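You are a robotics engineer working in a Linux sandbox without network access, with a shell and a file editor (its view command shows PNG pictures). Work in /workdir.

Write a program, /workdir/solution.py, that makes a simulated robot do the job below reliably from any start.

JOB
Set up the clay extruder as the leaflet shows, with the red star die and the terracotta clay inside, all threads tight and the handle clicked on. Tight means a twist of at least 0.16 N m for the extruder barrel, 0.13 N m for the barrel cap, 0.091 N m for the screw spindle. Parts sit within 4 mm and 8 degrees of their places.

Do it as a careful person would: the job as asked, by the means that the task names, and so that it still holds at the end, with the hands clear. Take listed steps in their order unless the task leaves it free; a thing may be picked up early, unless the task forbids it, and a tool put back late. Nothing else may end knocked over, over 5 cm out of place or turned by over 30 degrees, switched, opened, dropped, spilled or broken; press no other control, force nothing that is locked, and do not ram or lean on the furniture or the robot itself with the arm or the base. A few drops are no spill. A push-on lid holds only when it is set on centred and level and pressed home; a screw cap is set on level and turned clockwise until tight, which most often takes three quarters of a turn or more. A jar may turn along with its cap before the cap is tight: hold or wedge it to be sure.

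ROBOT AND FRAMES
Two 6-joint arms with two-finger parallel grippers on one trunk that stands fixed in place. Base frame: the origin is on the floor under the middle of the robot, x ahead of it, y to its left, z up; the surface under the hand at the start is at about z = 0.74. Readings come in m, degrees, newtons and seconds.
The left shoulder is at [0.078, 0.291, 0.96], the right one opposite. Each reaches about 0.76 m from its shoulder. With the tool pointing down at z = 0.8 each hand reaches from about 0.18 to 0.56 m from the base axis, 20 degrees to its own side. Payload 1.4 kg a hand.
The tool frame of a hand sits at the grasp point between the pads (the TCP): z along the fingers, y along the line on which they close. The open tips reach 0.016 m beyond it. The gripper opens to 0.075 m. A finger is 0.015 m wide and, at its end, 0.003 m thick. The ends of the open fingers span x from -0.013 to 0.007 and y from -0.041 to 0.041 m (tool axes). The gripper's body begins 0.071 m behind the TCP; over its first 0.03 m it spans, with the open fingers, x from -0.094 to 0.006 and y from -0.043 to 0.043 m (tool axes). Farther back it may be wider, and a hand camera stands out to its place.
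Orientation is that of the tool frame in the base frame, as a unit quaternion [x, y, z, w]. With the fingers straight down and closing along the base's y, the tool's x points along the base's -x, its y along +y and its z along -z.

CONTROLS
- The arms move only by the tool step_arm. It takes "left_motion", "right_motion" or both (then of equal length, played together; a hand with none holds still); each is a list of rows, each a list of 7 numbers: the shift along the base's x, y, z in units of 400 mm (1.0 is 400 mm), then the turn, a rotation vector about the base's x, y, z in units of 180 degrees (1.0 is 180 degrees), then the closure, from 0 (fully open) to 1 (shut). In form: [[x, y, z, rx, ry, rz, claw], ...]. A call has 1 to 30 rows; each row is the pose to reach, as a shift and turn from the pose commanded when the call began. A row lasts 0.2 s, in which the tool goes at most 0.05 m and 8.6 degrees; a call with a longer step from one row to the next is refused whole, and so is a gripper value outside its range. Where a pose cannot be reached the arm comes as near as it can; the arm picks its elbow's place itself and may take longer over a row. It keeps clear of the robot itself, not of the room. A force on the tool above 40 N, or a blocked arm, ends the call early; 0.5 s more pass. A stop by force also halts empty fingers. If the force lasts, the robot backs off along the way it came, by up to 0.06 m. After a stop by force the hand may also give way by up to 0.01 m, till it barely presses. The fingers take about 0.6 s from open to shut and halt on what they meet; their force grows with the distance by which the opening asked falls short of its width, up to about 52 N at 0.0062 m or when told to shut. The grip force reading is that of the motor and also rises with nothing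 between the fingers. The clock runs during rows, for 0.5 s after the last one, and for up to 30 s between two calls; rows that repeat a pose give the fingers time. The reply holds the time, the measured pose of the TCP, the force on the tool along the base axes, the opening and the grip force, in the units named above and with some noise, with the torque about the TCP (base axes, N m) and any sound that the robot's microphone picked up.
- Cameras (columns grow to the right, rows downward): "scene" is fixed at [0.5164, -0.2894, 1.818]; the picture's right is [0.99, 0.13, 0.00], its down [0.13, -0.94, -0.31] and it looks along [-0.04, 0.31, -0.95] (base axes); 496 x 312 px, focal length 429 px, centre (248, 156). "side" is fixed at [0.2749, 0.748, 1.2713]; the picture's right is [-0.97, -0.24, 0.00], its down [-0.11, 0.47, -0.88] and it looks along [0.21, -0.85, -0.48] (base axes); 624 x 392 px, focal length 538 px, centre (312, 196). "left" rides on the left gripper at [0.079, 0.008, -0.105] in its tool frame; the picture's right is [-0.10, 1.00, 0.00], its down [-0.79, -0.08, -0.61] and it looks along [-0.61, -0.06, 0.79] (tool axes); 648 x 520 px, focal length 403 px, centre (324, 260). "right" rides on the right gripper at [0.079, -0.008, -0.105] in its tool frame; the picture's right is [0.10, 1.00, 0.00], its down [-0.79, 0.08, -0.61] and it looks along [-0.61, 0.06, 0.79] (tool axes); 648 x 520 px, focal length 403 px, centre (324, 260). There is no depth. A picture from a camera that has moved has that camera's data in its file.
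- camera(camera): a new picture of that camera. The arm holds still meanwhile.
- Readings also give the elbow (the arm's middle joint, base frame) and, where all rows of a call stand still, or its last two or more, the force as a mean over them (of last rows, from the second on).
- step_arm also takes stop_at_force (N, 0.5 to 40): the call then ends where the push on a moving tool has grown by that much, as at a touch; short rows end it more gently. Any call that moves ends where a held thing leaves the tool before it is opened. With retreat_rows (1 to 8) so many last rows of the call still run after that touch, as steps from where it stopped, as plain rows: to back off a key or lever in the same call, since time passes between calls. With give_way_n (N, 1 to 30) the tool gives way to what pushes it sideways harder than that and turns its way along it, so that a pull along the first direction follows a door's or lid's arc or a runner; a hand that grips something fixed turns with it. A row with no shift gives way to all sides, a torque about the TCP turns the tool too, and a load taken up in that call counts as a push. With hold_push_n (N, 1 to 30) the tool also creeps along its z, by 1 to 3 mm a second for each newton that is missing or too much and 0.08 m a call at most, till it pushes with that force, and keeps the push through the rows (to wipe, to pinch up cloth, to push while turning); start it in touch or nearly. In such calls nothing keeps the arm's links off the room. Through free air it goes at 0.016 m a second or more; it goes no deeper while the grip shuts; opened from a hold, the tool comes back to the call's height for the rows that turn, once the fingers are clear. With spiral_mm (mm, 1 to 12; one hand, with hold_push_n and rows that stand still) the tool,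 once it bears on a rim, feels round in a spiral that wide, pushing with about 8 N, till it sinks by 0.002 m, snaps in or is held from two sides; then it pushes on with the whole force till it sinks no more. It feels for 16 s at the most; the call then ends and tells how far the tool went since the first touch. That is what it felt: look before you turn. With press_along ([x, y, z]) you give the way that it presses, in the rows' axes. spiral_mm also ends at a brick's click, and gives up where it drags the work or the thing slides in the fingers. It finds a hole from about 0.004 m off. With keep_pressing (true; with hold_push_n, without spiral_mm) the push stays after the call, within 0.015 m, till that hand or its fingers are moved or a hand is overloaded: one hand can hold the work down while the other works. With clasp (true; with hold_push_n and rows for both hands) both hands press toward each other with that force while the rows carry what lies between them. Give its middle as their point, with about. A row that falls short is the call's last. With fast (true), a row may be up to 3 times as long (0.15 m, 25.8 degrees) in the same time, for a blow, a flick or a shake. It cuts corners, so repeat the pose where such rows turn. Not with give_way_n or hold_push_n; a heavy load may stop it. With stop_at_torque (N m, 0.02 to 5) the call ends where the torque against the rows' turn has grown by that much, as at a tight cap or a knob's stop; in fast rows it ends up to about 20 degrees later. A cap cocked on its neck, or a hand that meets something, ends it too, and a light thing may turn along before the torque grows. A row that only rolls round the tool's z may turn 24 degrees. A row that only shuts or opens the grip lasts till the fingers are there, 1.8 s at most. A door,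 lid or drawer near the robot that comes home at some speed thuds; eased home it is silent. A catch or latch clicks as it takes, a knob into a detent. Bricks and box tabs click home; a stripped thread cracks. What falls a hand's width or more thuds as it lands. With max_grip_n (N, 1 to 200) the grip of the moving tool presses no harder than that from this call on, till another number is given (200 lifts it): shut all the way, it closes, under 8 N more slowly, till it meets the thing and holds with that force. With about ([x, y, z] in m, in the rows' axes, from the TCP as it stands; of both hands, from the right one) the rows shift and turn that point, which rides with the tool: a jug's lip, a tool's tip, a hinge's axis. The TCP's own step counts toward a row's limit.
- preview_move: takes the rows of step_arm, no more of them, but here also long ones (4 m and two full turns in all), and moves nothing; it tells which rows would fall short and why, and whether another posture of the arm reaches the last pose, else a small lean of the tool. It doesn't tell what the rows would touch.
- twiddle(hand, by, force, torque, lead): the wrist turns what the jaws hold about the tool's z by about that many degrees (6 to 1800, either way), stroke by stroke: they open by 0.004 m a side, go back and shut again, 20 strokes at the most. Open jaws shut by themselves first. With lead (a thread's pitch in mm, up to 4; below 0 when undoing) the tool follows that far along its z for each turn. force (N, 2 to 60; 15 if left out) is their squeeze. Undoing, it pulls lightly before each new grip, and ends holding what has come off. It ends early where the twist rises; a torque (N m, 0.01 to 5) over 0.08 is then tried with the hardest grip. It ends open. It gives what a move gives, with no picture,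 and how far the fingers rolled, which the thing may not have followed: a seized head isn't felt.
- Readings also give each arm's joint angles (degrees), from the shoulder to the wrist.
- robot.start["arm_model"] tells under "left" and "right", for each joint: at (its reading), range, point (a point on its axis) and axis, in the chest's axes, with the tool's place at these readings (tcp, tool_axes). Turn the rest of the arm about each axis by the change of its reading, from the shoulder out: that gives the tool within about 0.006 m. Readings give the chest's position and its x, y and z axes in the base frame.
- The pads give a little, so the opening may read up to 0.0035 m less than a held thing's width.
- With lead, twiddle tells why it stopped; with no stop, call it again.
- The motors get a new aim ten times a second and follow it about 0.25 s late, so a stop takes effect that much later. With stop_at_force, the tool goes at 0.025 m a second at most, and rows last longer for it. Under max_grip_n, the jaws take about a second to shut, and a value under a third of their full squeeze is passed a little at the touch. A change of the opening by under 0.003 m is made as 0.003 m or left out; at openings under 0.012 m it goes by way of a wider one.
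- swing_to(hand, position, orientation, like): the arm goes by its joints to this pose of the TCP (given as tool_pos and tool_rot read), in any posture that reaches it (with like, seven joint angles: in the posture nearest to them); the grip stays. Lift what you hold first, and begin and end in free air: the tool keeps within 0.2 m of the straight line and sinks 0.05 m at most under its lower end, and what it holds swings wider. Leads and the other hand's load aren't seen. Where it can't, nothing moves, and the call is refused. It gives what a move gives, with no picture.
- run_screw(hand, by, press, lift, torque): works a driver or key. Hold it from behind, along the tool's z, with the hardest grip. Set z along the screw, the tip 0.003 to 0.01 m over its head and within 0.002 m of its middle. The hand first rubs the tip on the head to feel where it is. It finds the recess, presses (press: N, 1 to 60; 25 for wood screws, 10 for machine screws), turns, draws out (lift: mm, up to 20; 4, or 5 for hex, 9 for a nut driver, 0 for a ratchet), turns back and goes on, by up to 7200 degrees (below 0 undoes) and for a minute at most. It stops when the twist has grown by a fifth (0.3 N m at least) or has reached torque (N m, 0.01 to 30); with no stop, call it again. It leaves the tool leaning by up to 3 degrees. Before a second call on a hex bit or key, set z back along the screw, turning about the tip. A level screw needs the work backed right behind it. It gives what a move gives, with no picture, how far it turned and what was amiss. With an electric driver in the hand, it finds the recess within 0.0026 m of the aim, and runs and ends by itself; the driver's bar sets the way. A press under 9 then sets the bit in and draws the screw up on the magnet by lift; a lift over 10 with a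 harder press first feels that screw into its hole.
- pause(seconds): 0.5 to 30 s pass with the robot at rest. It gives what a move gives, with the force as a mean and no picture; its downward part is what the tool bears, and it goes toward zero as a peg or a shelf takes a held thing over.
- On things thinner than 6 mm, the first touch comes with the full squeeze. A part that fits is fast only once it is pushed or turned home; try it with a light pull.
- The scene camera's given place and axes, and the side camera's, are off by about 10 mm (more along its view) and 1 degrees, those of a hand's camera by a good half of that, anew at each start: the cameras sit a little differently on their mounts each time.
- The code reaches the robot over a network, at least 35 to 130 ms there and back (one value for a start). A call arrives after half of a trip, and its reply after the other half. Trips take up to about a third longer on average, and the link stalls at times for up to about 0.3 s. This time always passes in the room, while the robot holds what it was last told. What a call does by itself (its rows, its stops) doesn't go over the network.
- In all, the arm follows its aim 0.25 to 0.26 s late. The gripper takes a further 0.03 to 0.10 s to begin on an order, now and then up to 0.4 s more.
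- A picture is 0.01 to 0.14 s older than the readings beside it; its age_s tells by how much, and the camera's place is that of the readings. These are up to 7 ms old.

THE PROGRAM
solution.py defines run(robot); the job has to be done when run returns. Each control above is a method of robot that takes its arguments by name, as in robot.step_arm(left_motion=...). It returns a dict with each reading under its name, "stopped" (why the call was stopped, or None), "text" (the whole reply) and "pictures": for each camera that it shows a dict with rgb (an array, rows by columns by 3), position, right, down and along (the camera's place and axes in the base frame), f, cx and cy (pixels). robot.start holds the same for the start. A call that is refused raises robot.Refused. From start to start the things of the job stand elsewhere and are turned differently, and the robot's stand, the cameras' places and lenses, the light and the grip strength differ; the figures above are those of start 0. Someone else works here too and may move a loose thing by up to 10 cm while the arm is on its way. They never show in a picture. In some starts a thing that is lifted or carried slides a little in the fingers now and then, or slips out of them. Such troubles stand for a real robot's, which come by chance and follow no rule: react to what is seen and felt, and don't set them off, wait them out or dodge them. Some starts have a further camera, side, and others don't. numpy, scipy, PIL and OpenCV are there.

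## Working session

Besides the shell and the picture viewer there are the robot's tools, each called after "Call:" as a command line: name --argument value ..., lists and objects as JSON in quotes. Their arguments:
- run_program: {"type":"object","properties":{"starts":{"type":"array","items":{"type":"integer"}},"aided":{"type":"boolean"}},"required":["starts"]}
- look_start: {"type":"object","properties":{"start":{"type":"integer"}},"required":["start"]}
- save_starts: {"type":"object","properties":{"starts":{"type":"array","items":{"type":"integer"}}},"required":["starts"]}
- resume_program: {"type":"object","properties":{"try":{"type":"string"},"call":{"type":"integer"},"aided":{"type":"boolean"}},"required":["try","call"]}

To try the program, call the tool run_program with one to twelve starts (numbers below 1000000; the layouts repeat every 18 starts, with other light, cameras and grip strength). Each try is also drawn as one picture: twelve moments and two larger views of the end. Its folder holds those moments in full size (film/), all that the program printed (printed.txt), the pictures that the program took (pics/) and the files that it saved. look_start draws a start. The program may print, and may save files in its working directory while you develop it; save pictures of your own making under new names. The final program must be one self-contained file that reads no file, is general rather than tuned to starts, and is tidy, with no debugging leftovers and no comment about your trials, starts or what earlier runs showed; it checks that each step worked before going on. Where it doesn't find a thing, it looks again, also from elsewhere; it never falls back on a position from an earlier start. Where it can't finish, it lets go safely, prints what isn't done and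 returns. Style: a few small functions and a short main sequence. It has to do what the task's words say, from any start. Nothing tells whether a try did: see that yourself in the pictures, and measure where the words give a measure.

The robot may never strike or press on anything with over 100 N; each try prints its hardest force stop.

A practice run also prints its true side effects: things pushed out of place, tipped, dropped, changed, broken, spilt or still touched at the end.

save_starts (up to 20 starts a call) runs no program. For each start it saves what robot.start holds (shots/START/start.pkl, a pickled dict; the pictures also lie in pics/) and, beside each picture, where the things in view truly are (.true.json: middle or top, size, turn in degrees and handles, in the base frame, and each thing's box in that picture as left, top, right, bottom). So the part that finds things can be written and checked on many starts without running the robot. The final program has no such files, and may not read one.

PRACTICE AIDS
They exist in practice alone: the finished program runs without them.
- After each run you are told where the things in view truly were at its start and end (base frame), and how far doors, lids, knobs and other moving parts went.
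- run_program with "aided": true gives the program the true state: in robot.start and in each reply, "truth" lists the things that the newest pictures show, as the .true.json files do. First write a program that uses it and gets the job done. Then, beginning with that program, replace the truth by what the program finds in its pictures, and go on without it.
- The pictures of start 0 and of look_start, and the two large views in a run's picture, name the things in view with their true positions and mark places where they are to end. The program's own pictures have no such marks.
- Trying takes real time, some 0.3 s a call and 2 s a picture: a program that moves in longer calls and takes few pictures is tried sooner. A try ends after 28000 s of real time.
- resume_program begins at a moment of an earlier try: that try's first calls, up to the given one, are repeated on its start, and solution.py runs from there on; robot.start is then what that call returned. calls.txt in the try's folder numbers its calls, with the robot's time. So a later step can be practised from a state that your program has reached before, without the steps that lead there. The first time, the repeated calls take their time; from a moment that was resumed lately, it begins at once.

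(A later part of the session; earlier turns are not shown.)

```bash
cd /workdir; cat src/f_room.py src/g_plan.py src/h_cell.py src/i_finding.py
```

```text
# ---------------------------------------------------------------- clearance and ways

def finger_balls(gap):
    """Rows of (x, y, z, radius) that cover the fingers, in the tool frame."""
    balls = []
    for z, thick in ((13, 3), (7, 4), (0, 5.5), (-9, 7), (-20, 11), (-35, 19), (-52, 28)):
        radius = thick / 2 + 0.5
        for x in np.linspace(7 - radius, 0.88 * z - 19 + radius, 3 if z > 5 else 5):
            balls += [(x, side * (gap + thick) / 2, z, radius) for side in (1, -1)]
    return np.array(balls)


BODY_BALLS = np.array([(x, y, -84, 15) for x in (-8, -32, -56, -80) for y in (-36, -12, 12, 36)]
                      + [(-44, 0, z, 33) for z in (-115, -140, -170, -200)]
                      + [(x, 0, -115, 9) for x in (0, 15, 30, 45, 60)] + [(82, y, -110, 17) for y in (-8, 8)])


def placed(pose, balls):
    return np.c_[apply(pose, balls[:, :3]), balls[:, 3]]


def hand_balls(pose, gap):
    return placed(pose, np.vstack([finger_balls(gap), BODY_BALLS]))


def arm_balls(arm, q):
    """Balls along the arm from the shoulder to the wrist, and over the motor that stands out there."""
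    poses = links(arm.sign, q + arm.zero, arm.errors)
    joints = [pose[:3, 3] for pose in poses[1:5]] + [apply(poses[3], (WRIST, 0, 55))]
    return np.vstack([np.c_[np.linspace(a, b, 8), [45] * 8] for a, b in zip(joints, joints[1:])])


def whole_arm(arm, pose):
    return np.vstack([hand_balls(pose, arm.gap), arm_balls(arm, arm.joints_for(pose))])


def skin(balls):
    """Points on the surface of the balls."""
    sides = [side / norm(side) for side in itertools.product((-1, 0, 1), repeat=3) if any(side)]
    return np.vstack([balls[:, :3] + balls[:, 3:] * side for side in sides])


class Room:
    """What stands in the way, as points."""

    def __init__(self, clouds):
        self.tree = cKDTree(np.vstack(clouds))

    def clearance(self, balls, enough=40.0):
        gaps = self.tree.query(balls[:, :3], distance_upper_bound=enough + balls[:, 3].max())[0] - balls[:, 3]
        return min(gaps.min(), enough)


def travel(arm, goal, room, load=None, gap=None):
    """Takes the tool, and the part it holds, to the goal by the shortest way that keeps clear."""
    cargo = np.zeros((0, 4)) if load is None else np.c_[apply(load.held, load.points[::5]), [3] * len(load.points[::5])]
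    carried = np.vstack([finger_balls(arm.gap if gap is None else gap), BODY_BALLS, cargo])

    def clearance(q):
        pose = arm.tool_at(q)
        balls = np.vstack([placed(pose, carried), arm_balls(arm, q)])
        return min(room.clearance(balls), (balls[:, 2] - balls[:, 3]).min() - TABLE, 2 * arm.off_trunk(pose) + 20)

    def detours(pose):
        back = frame(rz=arm.bearing(pose[:3, 3]))[:3, 0]
        stops = [frame(*(-pull * back + (0, 0, lift))) @ pose
                 for lift, pull in ((50, 0), (50, 70), (110, 30), (100, 130), (180, 90))]
        return [()] + [(arm.joints_for(stop),) for stop in stops if arm.slack(stop) > 1]
    start, end = arm.joints, arm.joints_for(goal)
    if arm.slack(goal) < -1:
        raise Setback(f"the {arm.side} arm cannot reach that far")
    routes = [(*out, *middle, *into, end) for out in detours(arm.pose) for into in detours(goal)
              for middle in ((), (arm.home,))]
    routes.sort(key=lambda route: norm(np.diff([start, *route], axis=0), axis=1).sum() + 5 * len(route))
    ends = [(arm.tool_at(q)[:3, 3], clearance(q) - 3) for q in (start, end)]

    @functools.cache
    def lack(a, b):
        """By how much a leg comes too close; the room it needs grows with the distance from the two ends."""
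        way = np.linspace(a, b, 3 + int(math.dist(a, b) / 3))
        return max(min(35, *(least + 0.3 * norm(arm.tool_at(q)[:3, 3] - place) for place, least in ends)) - clearance(q)
                   for q in way)
    best = (math.inf, None)
    for route in routes:
        stops = [tuple(q) for q in (start, *route)]
        if best[0] > 0 and all(lack(a, b) < best[0] - 1 for a, b in zip(stops, stops[1:])):
            best = (max(map(lack, stops, stops[1:])), route)
    LOG('  travel', arm.side, len(best[1]), round(best[0], 1), [round(float(least)) for _, least in ends])
    arm.play(list(np.repeat(best[1], 2, 0)[:-1]), gap=gap)


# ---------------------------------------------------------------- choosing grasps

PITCHES = sorted({*range(-135, 136, 15), *range(25, 56, 5), -130, -55, -50, -40, 130, 140})
RISE = 45.0   # a part is approached from this far above

Grasp = collections.namedtuple("Grasp", "mark pitch hold gap pose")   # pose: of the part, once it is squeezed
NO_GRASP = Grasp(0, 0, None, 0, None)


def rating(arm, pose, gap, room):
    """How good a tool pose at the table is: above 0 it can be used, and 1 is ample."""
    marks = [(arm.slack(pose) - 1) / 10]
    if min(marks) > 0:
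        balls = hand_balls(pose, gap)
        low = balls[:, 2] - balls[:, 3] - TABLE
        marks += [(low.min() - 2) * 5, (low[-len(BODY_BALLS):].min() - 4) / 12]
    if min(marks) > 0:
        marks += [(max(min(room.clearance(balls + (0, 0, up, 0)) for up in (0, 15, 30)), 0) / 14) ** 1.5]
    if min(marks) > 0:
        marks += [(room.clearance(arm_balls(arm, arm.joints_for(pose))) - 5) / 20, (arm.slack(raised(pose, RISE)) - 1) / 10]
    return min(1.0, *marks)


def grips(part):
    """The (pitch, hold) pairs at which the fingers close on nothing but the hold."""
    def fouls(pitch, hold):
        x, y, z = apply(inv(part.grasp(pitch, hold)), part.points).T
        return ((x < 10) & (x > 0.88 * z - 22) & (z < 19) & ((abs(y) > hold.width / 2 + 0.8) | (z < -64))).any()
    return [(pitch, hold) for hold in part.holds for pitch in PITCHES if not fouls(pitch, hold)]


def grasps(arm, part, pose, room, choices, plain=False):
    """The best grasp for each (pitch, hold) of the part at that pose; plain leaves out the slanted ones."""
    free = part.round and abs(pose[2, 2]) > 0.7
    spins = range(0, 360, 30 if plain else 10) if free else (0, 180) if plain or not part.round else range(0, 360, 15)
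    ends = [pose, part.flipped(pose)] if part.even and not part.thread and not free else [pose]
    alike, own, best = [end @ frame(rz=spin) for end in ends for spin in spins], Room([apply(pose, part.points)]), {}
    twists = (0,) if free or plain else (0, -20, 20, -35, 35, -50, 50)
    for spare, (pitch, hold), twist in itertools.product((17,) if plain else (17, 7), choices, twists):
        gap = min(OPEN, (hold.width + 20 * abs(math.sin(math.radians(twist)))) / math.cos(math.radians(twist)) + spare)
        hand = part.grasp(pitch, hold)
        for spun in alike if abs(twist) <= hold.twist else ():
            if (spun @ hand)[2, 2] > -0.55:
                continue
            middle = apply(spun, (hold.x, 0, hold.z))
            turned = frame(*middle, rz=twist) @ frame(*-middle) @ spun
            tool = turned @ hand
            askew = abs((heading(tool) - arm.bearing(middle) + 180) % 360 - 180)
            worth = (1 - abs(twist) / 70) * (1 - abs(tool[2, 1])) * (1 - askew / 2000) * (1 if hold is part.holds[0] else 0.7)
            worth *= (spare / 17) ** 2
            so_far = best.get((pitch, hold), NO_GRASP).mark
            mark = worth > so_far and worth * rating(arm, tool, gap, room)
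            if mark > so_far and twist:
                swing = room.clearance(np.c_[apply(turned, part.points[::5]), [2] * len(part.points[::5])])
                mark *= min(1, max(swing / 8, 0.3), own.clearance(hand_balls(tool, gap)) / 5)
            if mark > so_far:
                best[pitch, hold] = Grasp(mark, pitch, hold, gap, turned)
    return best


def turning_range(arm, axis, grasp, heights, span=110):
    """The least and the greatest yaw, at most span apart, at which a grasp reaches these heights on the axis."""
    ahead = round(arm.bearing(axis))
    yaws = [yaw for yaw in range(ahead - 55, ahead + 56, 5)
            if all(arm.slack(frame(*axis + (0, 0, z), rz=yaw) @ grasp) > 5 for z in heights)]
    if not yaws:
        return None
    spare = max(yaws[-1] - yaws[0] - span, 0) / 2
    return yaws[0] + spare, yaws[-1] - spare


def building_grips(cell, part):
    """The (pitch, hold) pairs with which the left hand can build the part in, and how well each suits that."""
    suits, room = {}, cell.room(without=part)
    for pitch, hold in grips(part):
        hand = part.grasp(pitch, hold)
        yaws = hold is part.holds[0] and 25 <= pitch <= 90 and turning_range(cell.left, cell.axis, hand, part.travel)
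        if yaws:
            tool = cell.on_axis(part.landing, np.mean(yaws)) @ hand
            body = placed(tool, BODY_BALLS)
            clear = min(room.clearance(body), (body[:, 2] - body[:, 3]).min() - TABLE)
            ample = min(1, np.ptp(yaws) / (80 if part.thread else 30), clear / 12, cell.left.slack(tool) / 11)
            suits[pitch, hold] = ample - pitch / 2000 - max(pitch - 60, 0) / 250
    return {grip: suit for grip, suit in suits.items() if suit > 0}


def building_grasp(cell, part, pose, room, suits, plain=False):
    options = grasps(cell.left, part, pose, room, suits, plain).items()
    return max([grasp._replace(mark=grasp.mark * suits[grip]) for grip, grasp in options], key=lambda grasp: grasp.mark,
               default=NO_GRASP)


def staging(cell, part, room, suits):
    """How to lay the part where the left hand can take it well: (mark, arm, grasp, new pose)."""
    takes = {arm: grasps(arm, part, part.pose, room, grips(part)) for arm in (cell.left, cell.right)}
    spots = [(x, y) for x in range(320, 541, 40) for y in range(-120, 441, 40)]
    reach = max(part.radius, part.height / 2)
    spare = {spot: room.clearance(np.array([[*spot, TABLE + 10, reach]]), 60) for spot in spots}
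    spots.sort(key=lambda spot: norm(np.subtract(spot, (370, part.middle[1] / 2 + 30))) / 6 - spare[spot])
    ideal = max((grasp.mark for take in takes.values() for grasp in take.values()), default=0)
    best = (0, None, None, None)
    for spot in [spot for spot in spots if spare[spot] > 20][:14]:
        for pose in part.lyings(spot, 30) if best[0] < 0.85 * ideal else ():
            then = building_grasp(cell, part, pose, room, suits, True).mark
            then = then or 0.01 * (math.dist(spot, part.middle[:2]) > 50)   # a stop on the way to a better place
            for arm, take in takes.items():
                choices = [grip for grip in take if take[grip].mark * then > best[0] / 0.95]
                for grip, put in grasps(arm, part, pose, room, choices, True).items():
                    mark = take[grip].mark * min(put.mark / (1 if put.hold is part.holds[0] else 0.7), then)
                    if mark > best[0]:
                        best = (mark, arm, take[grip], put.pose)
    return best


def dragging(cell, part, room):
    """How a fingertip on top of the part can draw it to where it can be gripped: (mark, arm, tool pose, shift).

    The hand is given room to sink to the table, in case the fingertip slides off.
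    """
    points, arms, best = apply(part.pose, part.points), (cell.left, cell.right), (0, None, None, None)
    x, y, top = points[points[:, 2] > points[:, 2].max() - 1.5].mean(0)
    tools = [(arm, frame(x, y, TABLE + 9) @ pointing(arm.bearing((x, y)) + yaw, pitch) @ frame(z=-9, rz=roll))
             for arm in arms for yaw in (0, -25, 25) for pitch in range(10, 71, 5) for roll in (0, -90, 90)]
    tools = [(arm, tool) for arm, tool in tools if rating(arm, tool, 0, room) > 0]
    for way, length in itertools.product(np.radians(range(0, 360, 30)), (70, 120)):
        steps = line(np.eye(4), frame(length * math.cos(way), length * math.sin(way)), 20)
        if tools and all(room.clearance(np.c_[apply(step, points), [1] * len(points)]) > 0 for step in steps):
            then = max(grasp.mark for arm in arms for grasp in
                       [NO_GRASP, *grasps(arm, part, steps[-1] @ part.pose, room, grips(part), True).values()])
            for arm, tool in tools if then > 1.1 * best[0] else ():
                mark = then * min(rating(arm, step @ tool, 0, room) for step in [np.eye(4), *steps])
                if mark > best[0]:
                    best = (mark, arm, raised(tool, top - TABLE - 9), steps[-1])
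    return best


# ---------------------------------------------------------------- the work cell

class Cell:
    """The arms, the stand with what is built on it, the loose parts and the things to keep clear of."""

    def __init__(self, robot):
        self.robot, self.left, self.right = robot, Arm(robot, "left"), Arm(robot, "right")
        self.tower, self.parts = Body(STAND), kit()
        self.clutter, self.top = np.zeros((0, 3)), 65.9

    @property
    def axis(self):
        return self.tower.pose[:3, 3]

    def on_axis(self, height, yaw=0.0):
        return frame(*self.axis + (0, 0, height), rz=yaw)

    def other(self, arm):
        return self.right if arm is self.left else self.left

    def room(self, arm=None, without=None):
        """Everything on the table but one part and, if an arm is named, the other arm."""
        others = [part for part in self.parts if part is not without]
        clouds = [apply(part.pose, part.points) for part in others if part.pose is not None]
        clouds += [apply(self.on_axis(part.level, part.yaw), part.points) for part in others if part.state == "offered"]
        if arm:
            clouds.append(skin(whole_arm(self.other(arm), self.other(arm).pose)))
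        return Room([self.clutter, apply(self.tower.pose, filling(STAND, 6)), *clouds])

    def swallows(self, part):
        """Whether the part sinks out of sight in the tower."""
        return part.seat + part.height < self.top

    def add(self, part):
        """Counts the part as built in."""
        part.pose, part.state = self.on_axis(part.seat, part.yaw), "built"
        self.tower.solids += [Solid(apply(inv(self.tower.pose) @ part.pose, solid.corners)) for solid in part.solids]
        self.top = max(self.top, part.seat + part.height)


# ---------------------------------------------------------------- finding things on the table

CELL = 4.0
SPOTS = np.stack(np.meshgrid(np.arange(216, 860, CELL), np.arange(-420, 600, CELL), indexing="ij"), -1)
KIT_SPREAD = 480.0   # the parts are sought this far round the stand


def overlook(arm, sides):
    """Pictures of the near and the far part of the table from above these places along y."""
    views = []
    for y, k in itertools.product(sides, range(-1, 3)):
        pose = frame(270 + 35 * k, y, 980 + 35 * k) @ pointing(arm.bearing((300, y)) / 2, 14 * k - 3)
        arm.play([arm.joints_for(pose)], gap=OPEN)
        views.append(arm.look())
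    return views


def overhead(view, image, height):
    """The image laid onto the level plane at that height over the table; 0 outside the picture."""
    pixels = view.pixels(np.dstack([SPOTS, np.full(SPOTS.shape[:2], TABLE + height)]))
    return sample(image, pixels) * view.shows(pixels)


def likely_spots(views, tint, known, radius, height):
    """The places on the table where the views show most of that tint in a patch of about that radius."""
    seen, like, covered = np.sum([[overhead(view, image * mask, height) for image in (1, view.likeness(tint), view.off_green)]
                                  for view in views for mask in [view.clear_of(known, 5)]], 0)
    brush = cv2.getStructuringElement(cv2.MORPH_ELLIPSE, (int(3 * radius / CELL) | 1,) * 2)
    broad = cv2.morphologyEx(covered / (seen + 0.2), cv2.MORPH_OPEN, brush)
    patch = cv2.GaussianBlur(np.maximum(like / (seen + 0.2) - broad, 0), (0, 0), 0.6 * radius / CELL)
    peaks = (patch == cv2.dilate(patch, brush)) & (patch > 0.04)
    for body in known[:1]:
        peaks &= norm(SPOTS - body.middle[:2], axis=2) < KIT_SPREAD
    return SPOTS[peaks][np.argsort(-patch[peaks])[:5]]


def find_stand(views):
    """The pose of the stand, as well as uncalibrated views tell it."""
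    stand, fits = Body(STAND, tint=CREAM), []
    for spot in likely_spots(views, CREAM, [], 60, 25):
        stand.pose = frame(*spot, TABLE)
        for view in best_views(views, stand, 2):
            merit = view.shift_onto(stand, [frame(*spot, TABLE, rz=yaw) for yaw in range(-60, 61, 6)], 40)
            fits.append((merit, stand.pose))
    LOG('stand', [(round(m, 2), p[:2, 3].round(), round(heading(p))) for m, p in sorted(fits, key=lambda f: -f[0])[:4]])
    merit, pose = max(fits, key=lambda fit: fit[0], default=(0, None))
    if merit < 0.45:
        raise Setback("the stand is not to be seen")
    return pose


def confirm(view, part, poses, reach, search=View.shift_onto):
    """Fits the part, which lies on the table near one of these poses, to the view; gives how well, up to 1."""
    search(view, part, poses, reach)
    share = track([(view, part)], nudging((frame(*part.middle), part)), [4, 4, 1.6, 0, 0, 6], reaches=(5, 3.5, 2.5, 1.5, 1))[0]
    merit = view.slide(part, [part.pose], 4)[0]
    LOG('confirm', getattr(part, 'name', 'tower'), round(float(merit), 2), round(share, 2), part.middle.round())
    return (merit + share) / 2


def find_part(views, part, known):
    """The pose of a loose part on the table, or None. What one view suggests is put to the test in the others."""
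    guesses, fits = [], []
    for spot in likely_spots(views, part.tint, known, max(part.radius, part.height / 4), part.rests[0][2, 3] - TABLE + 8):
        part.pose = frame(*spot) @ part.rests[0]
        guesses += [(confirm(view, part, part.lyings(spot, 12), 14 + part.height / 3), part.pose)
                    for view in best_views(views, part, 3)]
    for _, guess in sorted(guesses, key=lambda guess: -guess[0])[:5]:
        part.pose = guess
        merits = [confirm(view, part, [guess], 12) for view in best_views(views, part, 3)]
        fits.append((sum(merits) / (len(merits) + 0.3), guess))
    merit, pose = max(fits, key=lambda fit: fit[0], default=(0, None))
    LOG('find', part.name, [(round(float(m), 2), *apply(p, (0, 0, part.height / 2))[:2].round().astype(int).tolist(), round(float(p[2, 2]), 1)) for m, p in sorted(fits, key=lambda f: -f[0])])
    return pose if merit > 0.4 else None


def find_clutter(views, known):
    """Points that fill whatever else stands on the table; what is broad is taken to be tall."""
    masks = [view.clear_of(known, 8) for view in views]
    greens = [cv2.erode(np.float32(cv2.medianBlur(view.off_green, 5) < 0.6), np.ones((7, 7))) for view in views]
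    filled, layers = True, []
    for height in (10, 18, 26, 34, 42):
        seen = sum(overhead(view, mask, height) for view, mask in zip(views, masks))
        through = sum(overhead(view, green, height) for view, green in zip(views, greens))
        filled = filled & (cv2.medianBlur(np.uint8((seen > 1.5) & (through < 0.5)), 3) > 0)
        layers.append((height, filled))
    broad = cv2.morphologyEx(np.uint8(filled), cv2.MORPH_OPEN, np.ones((17, 17))) > 0
    layers += [(2, layers[0][1])] + [(height, broad) for height in range(60, 300, 25)]
    return np.vstack([np.insert(SPOTS[layer], 2, TABLE + height, 1) for height, layer in layers])


def learn_arm(cell, arm, views):
    """Calibrates the arm on the stand. The left arm comes first and fixes the stand's place."""
    if not any(map(fit_mount, [View(cell.robot.start["pictures"][arm.side], arm), *views])):
        raise Setback(f"the {arm.side} camera does not show the fingers")
    for view in views:
        view.locate()
    first = arm is cell.left
    stand = Body(STAND, find_stand(views) if first else cell.tower.pose, CREAM)
    calibrate(arm, stand, views, [40, 40, 8] if first else [0.01] * 3)
    cell.tower.pose = stand.pose
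    for view in views:
        view.locate()


def survey(cell, aside):
    """Finds the stand, the loose parts and the clutter, looking from that far aside of the usual places."""
    views, tower = [], cell.tower
    for arm, sides in ((cell.left, (430, 130)), (cell.right, (-130,))):
        own = overlook(arm, np.add(sides, aside))
        if not arm.calibrated:
            learn_arm(cell, arm, own)
        arm.play([arm.home])
        views += own
    found = find_stand(views)
    if norm(change(tower.pose, found)) > 15:
        tower.pose = found
        for view in best_views(views, tower, 1):
            confirm(view, tower, [found], 12)
    known = [tower]
    for view in views:
        view.screens.append(tower)
    for part in sorted(cell.parts, key=lambda part: -len(part.points)):
        part.pose = cell.on_axis(part.seat, part.yaw) if part.state == "built" else find_part(views, part, known)
        known += [part] * (part.pose is not None)
    cell.clutter = find_clutter(views, known)
    SAVE(cell, f'survey{REC.n}')
```

```bash
cd /workdir; cat src/j_handling.py
```

```text
# ---------------------------------------------------------------- taking and laying down

def park(cell, arm):
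    if norm(arm.joints - arm.home) > 8:
        travel(arm, arm.tool_at(arm.home), cell.room(arm))


def find_in_hand(part, view):
    """Fits the held part to the picture, wherever between the fingers it has slid; False if that fails."""
    arm = part.holder
    if arm.gap < part.width - 6:
        raise Setback(f"the {part.name} is not in the hand")
    pivot, expected, grain, slid = arm.pose @ frame(*part.pinch), arm.pose @ part.held, view.grain(3), []
    shifts = np.mgrid[-24:25:2, :1, -24:25:2].reshape(3, -1).T @ pivot[:3, :3].T
    for turn in range(-42, 43, 7):
        part.pose = pivot @ frame(ry=turn) @ inv(pivot) @ expected
        merit = view.with_grain(grain, part, shifts) - norm(shifts, axis=1) / 150 - abs(turn) / 300
        slid.append((merit.max(), frame(*shifts[merit.argmax()]) @ part.pose))
    guesses = [expected @ frame(z=slide) for slide in (0, -6, 6)]
    guesses += [pose for _, pose in sorted(slid, key=lambda guess: -guess[0])[:4]]
    seen = best_fit(view, part, guesses, pivot, [2.5, 0.7, 2.5, 1, 5, 1]) > 0.4
    part.pose = part.pose if seen else expected
    part.held = inv(arm.pose) @ part.pose
    return seen


def find_below(arm, part):
    """Looks at the part on the table from close by, going by its colour and by its edges."""
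    view, poses = arm.look(), part.turnings(part.grounded(part.pose), 7)
    fits = [(confirm(view, part, poses, 28, search), part.pose) for search in (View.shift_onto, View.lay_onto)]
    merit, part.pose = max(fits, key=lambda fit: fit[0])
    if merit < 0.42:
        raise Setback(f"the {part.name} is not where it was")
    TLOG(None, part)


def close_view(cell, target, *sides):
    """A near picture of the target, taken as nearly as can be from one of these directions."""
    arm = cell.left if target[1] > 0 else cell.right
    park(cell, cell.other(arm))
    room, options = cell.room(arm), []
    for yaw, pitch, distance in itertools.product(range(-75, 76, 15), range(-15, 46, 15), (200, 260, 330)):
        pose = arm.eye_on(target, arm.bearing(target) + yaw, pitch, distance)
        way = (apply(pose, arm.mount[:3, 3]) - target) / distance
        sight = np.array([[*target + step * way, 0] for step in range(70, distance, 15)])
        options.append((max(np.dot(sides, way)) - distance / 1000 + room.clearance(sight, 25) / 50, pose))
    for _, pose in sorted(options, key=lambda option: -option[0]):
        balls = whole_arm(arm, pose)
        if arm.slack(pose) > 5 and room.clearance(balls) > 30 and min(balls[:, 2] - balls[:, 3]) > TABLE + 40:
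            travel(arm, pose, room, gap=OPEN)
            view = arm.look()
            view.screens.append(cell.tower)
            return view
    raise Setback("no camera gets near the fallen part")


def right_way_up(cell, cap):
    """The cap's pose with its ends told apart: the lower end has a wide bore, darker than the rim round it."""
    pose = cap.pose
    view = close_view(cell, cap.middle, pose[:3, 2], -pose[:3, 2])
    confirm(view, cap, [pose], 12)
    top = apply(inv(cap.pose), view.pose[:3, 3])[2] > 0
    face = [[apply(frame(rz=yaw), (radius, 0, cap.height * top)) for yaw in range(0, 360, 10)] for radius in (10, 14, 16.8)]
    light = sample(view.colours[2], view.pixels(face, cap.pose))
    LOG('  bore', np.diff(np.percentile(light, [15, 85])).round(2), light.std().round(2), top, (cap.pose[:3, 2] @ view.pose[:3, 2]).round(2))
    return cap.flipped(pose) if top == (np.ptp(np.percentile(light, [15, 85])) > 0.25) else pose


def examine(cell, part):
    """Looks closely at a part that may have fallen, to tell how it lies."""
    before = part.pose
    views = [close_view(cell, part.middle, frame(rz=yaw)[:3, :3] @ (-0.6, 0, 0.8)) for yaw in (-70, 0, 70)]
    others = [other for other in cell.parts if other.pose is not None and other is not part]
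    found = find_part(views, part, [cell.tower, *others])
    part.pose = before if found is None else found
    if part.name == "cap":
        part.pose = right_way_up(cell, part)
    LOG('EXAMINED', found is not None, part.pose[:3, 2].round(2))
    TLOG(None, part)


def pick(cell, arm, part, grasp):
    """Takes the part and lifts it; False if it lies too far from where the grasp was planned."""
    LOG('PICK', part.name, arm.side, round(grasp.mark, 2), grasp.pitch, grasp.hold, round(grasp.gap), 't', arm.reply['t'])
    park(cell, cell.other(arm))
    planned, hand = part.pose, part.grasp(grasp.pitch, grasp.hold)
    travel(arm, raised(grasp.pose @ hand, RISE), cell.room(arm), gap=grasp.gap)
    find_below(arm, part)
    goal = part.pose @ inv(planned) @ grasp.pose @ hand
    LOG('  pregrasp', change(planned, part.pose).round(1))
    if norm(change(grasp.pose @ hand, goal)) > 12 or arm.slack(goal) < 0:
        return False
    arm.move(raised(goal, 14))
    arm.settle(raised(goal, 12), part.pinch, 2.5, tries=2)
    arm.move(goal)
    arm.settle(goal, part.pinch, 1.5, tries=4)
    LOG('  miss', change(goal, arm.pose).round(1))
    arm.grip(0, part.force)
    LOG('  gap', round(arm.gap, 1))
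    if abs(arm.gap - grasp.hold.width + 1.5) > 4:
        raise Setback(f"the fingers missed the {part.name}")
    part.state, part.holder, part.width, part.origin = "loose", arm, grasp.hold.width, goal
    part.held = frame(*(inv(arm.pose) @ goal)[:3, 3] * [1, 0, 1]) @ inv(hand)
    arm.move(raised(goal, RISE))
    find_in_hand(part, arm.look())
    TLOG(cell, part)
    return True


def let_go(arm, part):
    """Opens the fingers and draws them back."""
    arm.grip(part.opening)
    part.holder = None
    arm.back_off(35, 20)


def lay_down(cell, part, pose):
    arm = part.holder
    park(cell, cell.other(arm))
    travel(arm, raised(pose @ inv(part.held), RISE), cell.room(arm, part), part)
    find_in_hand(part, arm.look())
    goal = pose @ inv(part.held)
    arm.move(raised(goal, 10))
    arm.move(raised(goal, -1), free=False, pace=6)
    arm.play([arm.joints], free=False, push=1.5)
    LOG('  laid', change(goal, arm.pose).round(1), arm.reply[arm.side + '_force'])
    arm.grip(part.width + 17)
    part.pose, part.holder, part.state = pose, None, "loose"
    arm.move(raised(arm.pose, RISE))


def stage(cell, part, least=0.0):
    """Lays the part where the left hand can take it well; False if no way to do so has more than the least mark."""
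    mark, arm, take, pose = staging(cell, part, cell.room(without=part), building_grips(cell, part))
    if mark > least and pick(cell, arm, part, take):
        lay_down(cell, part, pose)
    return mark > least


def drag(cell, part):
    """Draws a part that no hand can grip into the open, by the shut fingertips; False if there is no way to."""
    mark, arm, tool, shift = dragging(cell, part, cell.room(without=part))
    if mark:
        LOG('DRAG', part.name, arm.side, round(mark, 2), arm.joints_for(tool).round(), shift[:2, 3].round())
        park(cell, cell.other(arm))
        planned = part.middle
        travel(arm, raised(tool, RISE), cell.room(arm), gap=0)
        find_below(arm, part)
        tool = frame(*(part.middle - planned) * (1, 1, 0)) @ tool
        LOG('  predrag', (part.middle - planned).round(1))
        arm.move(raised(tool, 15))
        arm.move(tool, pace=6, free=False)
        LOG('  touched', change(tool, arm.pose).round(1), arm.reply[arm.side + '_force'])
        arm.move(shift @ tool, pace=5, free=False, push=5)
        LOG('  dragged', change(shift @ tool, arm.pose).round(1), arm.reply[arm.side + '_force'])
        arm.move(raised(arm.pose, RISE))
        part.pose, part.fallen = shift @ part.pose, True
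    return bool(mark)


def make_room(cell, part):
    """Takes away the nearest loose part that may be hemming this one in; False if there is none."""
    loose = [other for other in cell.parts if other.state == "loose" and other.pose is not None and other is not part]
    loose.sort(key=lambda other: norm(other.middle - part.middle))
    return any(stage(cell, other) for other in loose if norm(other.middle - part.middle) < 100)


def fetch(cell, part):
    """Gets the part into the left hand, held fit for building, and gives the pitch; may lay it elsewhere first."""
    for moves in range(7):
        if part.fallen:
            examine(cell, part)
        grasp = building_grasp(cell, part, part.pose, cell.room(without=part), building_grips(cell, part))
        if grasp.mark <= max(0.5 - 0.15 * moves, 0) and stage(cell, part, 1.5 * grasp.mark):
            continue
        if grasp.mark and pick(cell, cell.left, part, grasp):
            return grasp.pitch
        if not (grasp.mark or make_room(cell, part) or drag(cell, part)):
            break
    raise Setback(f"there is no way to take the {part.name}")
```

```bash
cd /workdir; cat src/k_building.py src/l_main.py src/x_dev.py
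```

```text
# ---------------------------------------------------------------- building

PUSH = 8.0   # N; bearing down keeps the loose stand from turning along


def watch(cell, poses, unlike=None):
    """Takes the right camera to where it sees the tower from the side, clear of these left tool poses.

    With unlike, a view, it goes where it sees the tower at a good angle to that view.
    """
    left, right, target = cell.left, cell.right, cell.axis + (0, 0, 0.8 * cell.top + 25)
    busy = Room([skin(whole_arm(left, pose)) for pose in poses])
    room, options = cell.room(right), []
    for yaw, pitch, distance in itertools.product(range(-15, 61, 15), range(0, 51, 10), (300, 350, 400, 450, 520)):
        pose = right.eye_on(target, right.bearing(target) + yaw, pitch, distance)
        if right.slack(pose) > 5 and pose[2, 3] > TABLE + 90 and room.clearance(hand_balls(pose, right.gap)) > 25:
            sight = target - apply(pose, right.mount[:3, 3])
            apart = math.degrees(math.atan2(sight[1], sight[0])) - left.bearing(target)
            clear = busy.clearance(whole_arm(right, pose), 85)
            mark = clear / 10 - abs(apart - 85) / 20 - abs(pitch - 10) / 8 - distance / 100
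            if unlike:
                before = target - unlike.pose[:3, 3]
                mark += 22 * min(norm(sight / distance - before / norm(before)), 0.7)
            options += [(mark, pose)] * bool(clear > 22)
    if not options:
        raise Setback("the right camera cannot get a view of the stand")
    LOG('  post', len(options), max(options, key=lambda option: option[0])[1][:3, 3].round())
    travel(right, max(options, key=lambda option: option[0])[1], room)


def tower_views(cell, part):
    """Pictures from the left hand and from the side; from two sides, if the left hand's misses the tower."""
    views, post = [cell.left.look(), cell.right.look()], cell.right.pose
    views[0].screens += [part, cell.tower]
    if part.holder and len(views[0].outline(cell.tower)[0]) < 40:
        watch(cell, [cell.left.pose], views[1])
        views.append(cell.right.look())
        travel(cell.right, post, cell.room(cell.right))
    for side in views[1:]:
        side.screens.append(Fingers(cell.left.pose, cell.left.gap))
        side.turn_onto(cell.tower, 24)
        side.screens += [part, cell.tower]
    return views


def likely_shifts(cell, part, own, *sides):
    """The likeliest shifts of the tower against the left hand, going by the edges in all the views."""
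    shifts, grain = np.mgrid[-14:15:2, -14:15:2, -10:11:2].reshape(3, -1).T, own.grain(3.5)
    merit = own.with_grain(grain, cell.tower, shifts) - (shifts**2).sum(1) / 1500
    if part.holder:
        merit += sum(side.with_grain(side.grain(1.5), part, -shifts) for side in sides)
    elif not cell.swallows(part):
        merit += own.with_grain(grain, part, shifts)
    for _ in range(4):
        shift = shifts[merit.argmax()]
        merit[norm(shifts - shift, axis=1) < 5] = -9
        yield shift


def fit_tower(cell, part, views, spread):
    """Fits the part and the tower to the views; gives the shares of the part's outline that fit."""
    tower, sides, before, fits = cell.tower, views[1:], cell.tower.pose, []
    arrange = nudging((cell.left.pose @ frame(*part.pinch) if part.holder else part.pose, part),
                      *[(cell.on_axis(cell.top), side) for side in sides],
                      (cell.on_axis(0), tower, *sides, *[part] * (not part.holder)))
    spread = [*spread, *[3, 3, 3, 0.4, 0.4, 0.4] * len(sides), 3, 3, 4, 0, 0, 1]
    pairs = [(view, part) for view in views] + [(view, tower) for view in views if len(view.outline(tower)[0]) > 15]
    for shift in [(0, 0, 0), *likely_shifts(cell, part, *views)]:
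        shares = track(pairs, arrange, spread, [0] * (len(spread) - 6) + [*shift, 0, 0, 0], (6, 4, 3, 2, 1.5, 1))
        fits.append((sum(shares) - norm(change(before, tower.pose)) / 60, shares, part.pose, tower.pose))
        if min(shares) > 0.78:
            break
    _, shares, part.pose, tower.pose = max(fits, key=lambda fit: fit[0])
    LOG('  fit tower', [round(float(fit[0]), 2) for fit in fits], change(before, tower.pose)[:3].round(1))
    LOG('both', np.round(shares, 2), 'part', np.r_[change(tower.pose, part.pose)[:3], part.pose[:2, 2] * 57.3].round(1), 'tower', cell.axis.round(1))
    TLOG(cell, part)
    if max(shares[-len(sides):]) < 0.45:
        tower.pose = before
        raise Setback("the stand is not where it was")
    return shares[:len(views)]


def gauge(cell, part):
    """Measures how the held part and the tower stand to each other."""
    part.pose = cell.left.pose @ part.held
    views = tower_views(cell, part)
    if share_on_edges(views[0], part) < 0.45 and not find_in_hand(part, views[0]):
        raise Setback(f"the {part.name} is not to be made out in the hand")
    fit_tower(cell, part, views, [1.5, 0.7, 1.5, 1, 3, 1])
    part.held = inv(cell.left.pose) @ part.pose


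def measure(cell, part):
    """Whether the released part is seen upright on the tower; if so, its level is noted."""
    part.pose = cell.on_axis(part.level, part.yaw)
    shares = fit_tower(cell, part, tower_views(cell, part), [1, 1, 2, 1.5, 1.5, 0 if part.round else 6])
    offset = change(cell.on_axis(0, part.yaw), part.pose)
    share, lowest = (min(shares), part.landing - 5) if cell.swallows(part) else (max(shares), part.seat - 4)
    seen = share > 0.6 and norm(offset[:2]) < 3 and norm(offset[3:5]) < 6 and offset[2] > lowest
    if seen:
        part.level, part.yaw = offset[2], part.yaw + offset[5]
    return bool(seen)


def over(cell, part, height, yaw):
    """The tool pose, at that yaw, that holds the part upright on the tower's axis."""
    return cell.on_axis(height, yaw - heading(inv(part.held))) @ inv(part.held)


def held_height(cell, part):
    return (cell.left.pose @ part.held)[2, 3] - cell.axis[2]


def gone_in(cell, part):
    """Whether the held part is down in its place. A ridge can pass for the spindle's tip, so its centring counts too."""
    x, y, height = apply(cell.left.pose @ part.held, (0, 0, 0)) - cell.axis
    doubt = 3.5 * (part.name == "spindle" and math.hypot(x, y) < 3)
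    return part.state == "offered" and height < (part.entry + part.landing) / 2 + 0.5 + doubt


def set_on(cell, part, yaws):
    """Brings the held part over the tower, centres it and lowers it until it has gone in."""
    left, yaw = cell.left, yaws[1]
    travel(left, over(cell, part, part.entry + 22, yaw), cell.room(left, part), part)
    part.pose, part.state = left.pose @ part.held, "offered"
    watch(cell, [over(cell, part, part.entry, turn) for turn in yaws])
    gauge(cell, part)
    for _ in range(4):
        left.move(over(cell, part, part.entry + 8, yaw))
        gauge(cell, part)
        left.settle(over(cell, part, part.entry, yaw), part.held[:3, 3], 1, 6)
        LOG('  settled', REL(cell, part))
        left.sink(held_height(cell, part) - max(part.landing - 2, part.entry - 7), free=False)
        LOG('  sunk', REL(cell, part), left.reply['left_force'])
        left.move(over(cell, part, part.landing, yaw), pace=4, free=False, push=2)
        LOG('  landed', REL(cell, part), left.reply['left_force'])
        gauge(cell, part)
        if gone_in(cell, part):
            return
    raise Setback(f"the {part.name} does not go in")


def arc(cell, hand, height, start, end):
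    """The joint angles that take a grasp round the tower's axis."""
    yaws = np.linspace(start, end, 2 + int(abs(end - start) / 7.5))[1:]
    return [cell.left.joints_for(cell.on_axis(height, yaw) @ hand) for yaw in yaws]


def start_thread(cell, part, yaws):
    """Gives the held part its first turn, so that it stands by itself."""
    hand = inv(cell.on_axis(0)) @ over(cell, part, 0, 0)
    cell.left.play(arc(cell, hand, held_height(cell, part), *yaws[::-1]), free=False, push=3)
    LOG('first', REL(cell, part), cell.left.reply['left_force'], cell.left.reply['left_moment'])


def stroke(cell, part, hand, yaws, idle):
    """Takes a new grip and turns the part clockwise, in short steps once it resists; True if it is tight.

    idle gathers the moments that the joints' friction shows while the thread runs freely.
    """
    left, height, (low, yaw) = cell.left, part.level, yaws
    left.play(arc(cell, hand, height, heading(left.pose), yaw), gap=part.opening)
    left.settle(cell.on_axis(height, yaw) @ hand, part.pinch, 2, tries=3)
    SLOG(cell, part, '  back', hand, height)
    step, gap, surplus = 4, 0, 0
    while yaw > low + 2 and surplus < 0.35:
        start, yaw = yaw, max(yaw - step, low)
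        left.play(arc(cell, hand, height, start, yaw), free=False, gap=gap, push=PUSH, max_grip_n=200)
        SLOG(cell, part, '  probe', hand, height)
        moment, gap = left.reply["left_moment"][2], None
        idle += [moment] * (moment < 0.25)
        twist = moment - np.median(idle)
        surplus += max(twist - part.thread.twist, 0)
        step = 3 if twist > 0.06 else 16 if height < part.seat + 2.2 else 48
    LOG('stroke', round(surplus, 2), round(np.median(idle), 2))
    left.grip(part.opening)
    return surplus >= 0.35


def put_on(cell, part):
    """Fetches the part and leaves it on the tower."""
    part.pitch = fetch(cell, part)
    yaws = turning_range(cell.left, cell.axis, part.grasp(part.pitch), part.travel, 70 if part.thread else 0)
    part.yaw, part.level, cell.left.snaps = yaws[1], part.landing, 0
    SAVE(cell, part.name + '_held')
    set_on(cell, part, yaws)
    if part.thread:
        start_thread(cell, part, yaws)
    let_go(cell.left, part)


def working_grasp(cell, part):
    """The grasp with which the part is made fast on the tower, and the yaws between which it is turned."""
    if not part.thread:
        return part.grasp(part.pitch), [part.yaw] * 2
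    hand = part.grasp(part.thread.pitch, part.thread.hold)
    return hand, turning_range(cell.left, cell.axis, hand, (part.seat, part.landing), 100)


def inspect(cell, part):
    """Takes both cameras to the tower; True if the part is on it or, for clay and piston, has sunk into it."""
    hand, yaws = working_grasp(cell, part)
    poses = [cell.on_axis(part.landing, yaw) @ hand for yaw in yaws]
    park(cell, cell.right)
    travel(cell.left, raised(poses[1] @ frame(z=-35), 20), cell.room(cell.left), gap=part.opening)
    watch(cell, poses)
    return measure(cell, part) != cell.swallows(part)


def screw_down(cell, part):
    """Turns the part that stands on the tower until it is tight and home."""
    left, idle = cell.left, [0.15]
    hand, yaws = working_grasp(cell, part)
    left.move(cell.on_axis(part.level, yaws[1]) @ hand)
    for count in range(1, 40):
        if stroke(cell, part, hand, yaws, idle):
            let_go(left, part)
            if not measure(cell, part) or part.level > part.seat + 2:
                raise Setback(f"the {part.name} binds before it is home")
            return
        part.level = max(part.seat, part.level - np.ptp(yaws) / 360 * part.thread.lead)
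        if count % 4 == 0:
            measure(cell, part)
    raise Setback(f"the {part.name} does not get tight")


def click_on(cell, part):
    """Presses the part that rests on the tower down, ever harder, until it is heard to snap."""
    left, hand = cell.left, part.grasp(part.pitch)
    if not left.snaps:
        left.move(cell.on_axis(part.level, part.yaw) @ hand)
        left.settle(cell.on_axis(part.level, part.yaw) @ hand, part.pinch, 1.5, tries=4)
        left.grip(0)
        for push in range(8, 37, 4):
            left.play([left.joints_for(cell.on_axis(part.seat, part.yaw) @ hand)], free=False, push=push)
            SLOG(cell, part, f'  press {push}', hand, part.seat)
            if left.snaps:
                break
        let_go(left, part)
    if not (left.snaps and measure(cell, part)):
        raise Setback(f"the {part.name} is not clicked on")


def build_in(cell, part):
    """Builds the part in. One that was offered to the tower before is first looked for there."""
    lying, sinks = part.pose, cell.swallows(part)
    if not (part.state == "offered" and (lying is None or not sinks) and inspect(cell, part)):
        if lying is None:
            raise Setback(f"the {part.name} is not to be seen")
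        part.pose = lying
        put_on(cell, part)
        if not inspect(cell, part):
            raise Setback(f"the {part.name} is not in its place")
    if part.thread:
        screw_down(cell, part)
    elif part.name == "handle":
        click_on(cell, part)
    if not sinks and part.level > part.seat + 2.5:
        raise Setback(f"the {part.name} is not home")
    cell.add(part)
    SAVE(cell, part.name)


# ---------------------------------------------------------------- the job

def withdraw(cell):
    """Empties the hands and parks the arms. A held part that has not gone in is laid back where it was taken."""
    for part in cell.parts:
        arm = part.holder
        part.fallen |= bool(arm) or part.state == "offered"
        if arm and not gone_in(cell, part):
            arm.back_off(0, 30)
            stuck = part.state == "offered" and held_height(cell, part) < part.entry + 10
            if stuck:
                arm.play([arm.joints])
            elif arm.gap > part.width - 6:
                lay_down(cell, part, part.grounded(part.origin @ part.held))
        part.holder = None
    for arm in (cell.right, cell.left):
        if arm.gap < OPEN - 3:
            arm.grip(min(OPEN, arm.gap + 17))
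            arm.back_off(25, 25)
        if cell.tower.pose is None:
            arm.play([arm.home])
        else:
            park(cell, arm)


def build_with_retries(cell, part):
    """Builds the part in. After a setback it looks at the whole table again, each time from other places."""
    for attempt in range(8):
        try:
            if attempt or cell.tower.pose is None:
                part.fallen |= attempt > 1
                withdraw(cell)
                survey(cell, (0, -60, 60)[attempt % 3])
            build_in(cell, part)
            return True
        except (Setback, cell.robot.Refused) as trouble:
            print("Setback:", trouble)
            LOG('SETBACK', trouble)
    return False


def finish(cell):
    for _ in range(3):
        try:
            return withdraw(cell)
        except (Setback, cell.robot.Refused) as trouble:
            print("Setback:", trouble)
            LOG('SETBACK', trouble)


def job(robot):
    cell = Cell(robot)
    done = all(build_with_retries(cell, part) for part in cell.parts)
    finish(cell)
    undone = [part.name for part in cell.parts if part.state != "built"]
    print("The extruder is set up." if done else "Not built in: " + ", ".join(undone))


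# dev harness
import pickle, traceback, time
np.set_printoptions(precision=2, suppress=True, linewidth=200)
LINES = []
def LOG(*a):
    LINES.append(f"[{REC.n if REC else 0}] " + ' '.join(str(x) for x in a))
    if LOUD: print(LINES[-1])
REC = None; LOUD = False
class Rec:
    def __init__(s, robot):
        s.r = robot; s.start = robot.start; s.Refused = robot.Refused; s.log = [('start', {}, s.strip(robot.start))]; s.n = 0
        s.truth = {t['name']: t for t in robot.start.get('truth') or []}
    def strip(s, r):
        r = dict(r)
        if r.get('pictures'): r['pictures'] = {k: dict({a: b for a, b in p.items() if a != 'rgb'}, **({'png': p['png'] if 'png' in p else cv2.imencode('.png', p['rgb'])[1]} if RESUME else {})) for k, p in r['pictures'].items()}
        return r
    def __getattr__(s, name):
        def call(**k):
            s.n += 1
            t0 = time.time()
            try: r = getattr(s.r, name)(**k); r['real'] = (t0, time.time())
            except s.Refused as e:
                s.log.append((name, k, dict(refused=str(e)))); raise
            s.log.append((name, k, s.strip(r))); s.truth.update({t['name']: t for t in r.get('truth') or []}); return r
        return call
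RESUME = None
class Hybrid:
    """replays an earlier try's replies up to a call, then goes on live"""
    def __init__(s, robot, name, until):
        import glob
        s.r, s.until, s.i, s.Refused = robot, until, 0, robot.Refused
        s.d = sorted(glob.glob(f'/workdir/runs/{name}*'))[-1]; s.log = pickle.load(open(s.d + '/log.pkl', 'rb')); s.start = s.get(0)
    def get(s, i):
        r = dict(s.log[i][2])
        if 'refused' in r: raise s.Refused(r['refused'])
        if r.get('pictures'): r['pictures'] = {c: dict(p, rgb=cv2.imdecode(p['png'], 1)) if 'png' in p else old_picture(s.d, s.log, i, c) for c, p in r['pictures'].items()}
        return r
    def __getattr__(s, name):
        def call(**k):
            s.i += 1
            if s.i > s.until: return getattr(s.r, name)(**k)
            assert s.log[s.i][0] == name, f'diverged at {s.i}'
            return s.get(s.i)
        return call
def old_picture(d, log, i, cam):
    import glob, os
    num = lambda f: int(os.path.basename(f).split('_')[0])
    f = f'{d}/pics/000_{cam}.png' if i == 0 else sorted((f for f in glob.glob(d + '/pics/*.png') if num(f) > 0), key=num)[sum(1 for l in log[1:i] if l[2].get('pictures'))]
    return dict(log[i][2]['pictures'][cam], rgb=cv2.imread(f)[..., ::-1].copy())
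def run(robot):
    global REC
    if RESUME and type(robot).__name__ != 'Replay': robot = Hybrid(robot, *RESUME)
    REC = Rec(robot)
    try: main(REC)
    except Exception: print(traceback.format_exc()[-700:]); LOG(traceback.format_exc())
    finally:
        if type(robot).__name__ != 'Replay':
            pickle.dump(REC.log, open('log.pkl', 'wb')); open('lines.txt', 'w').write('\n'.join(LINES) + '\n')
def TRUTH(name):
    return REC.truth.get(name)
```

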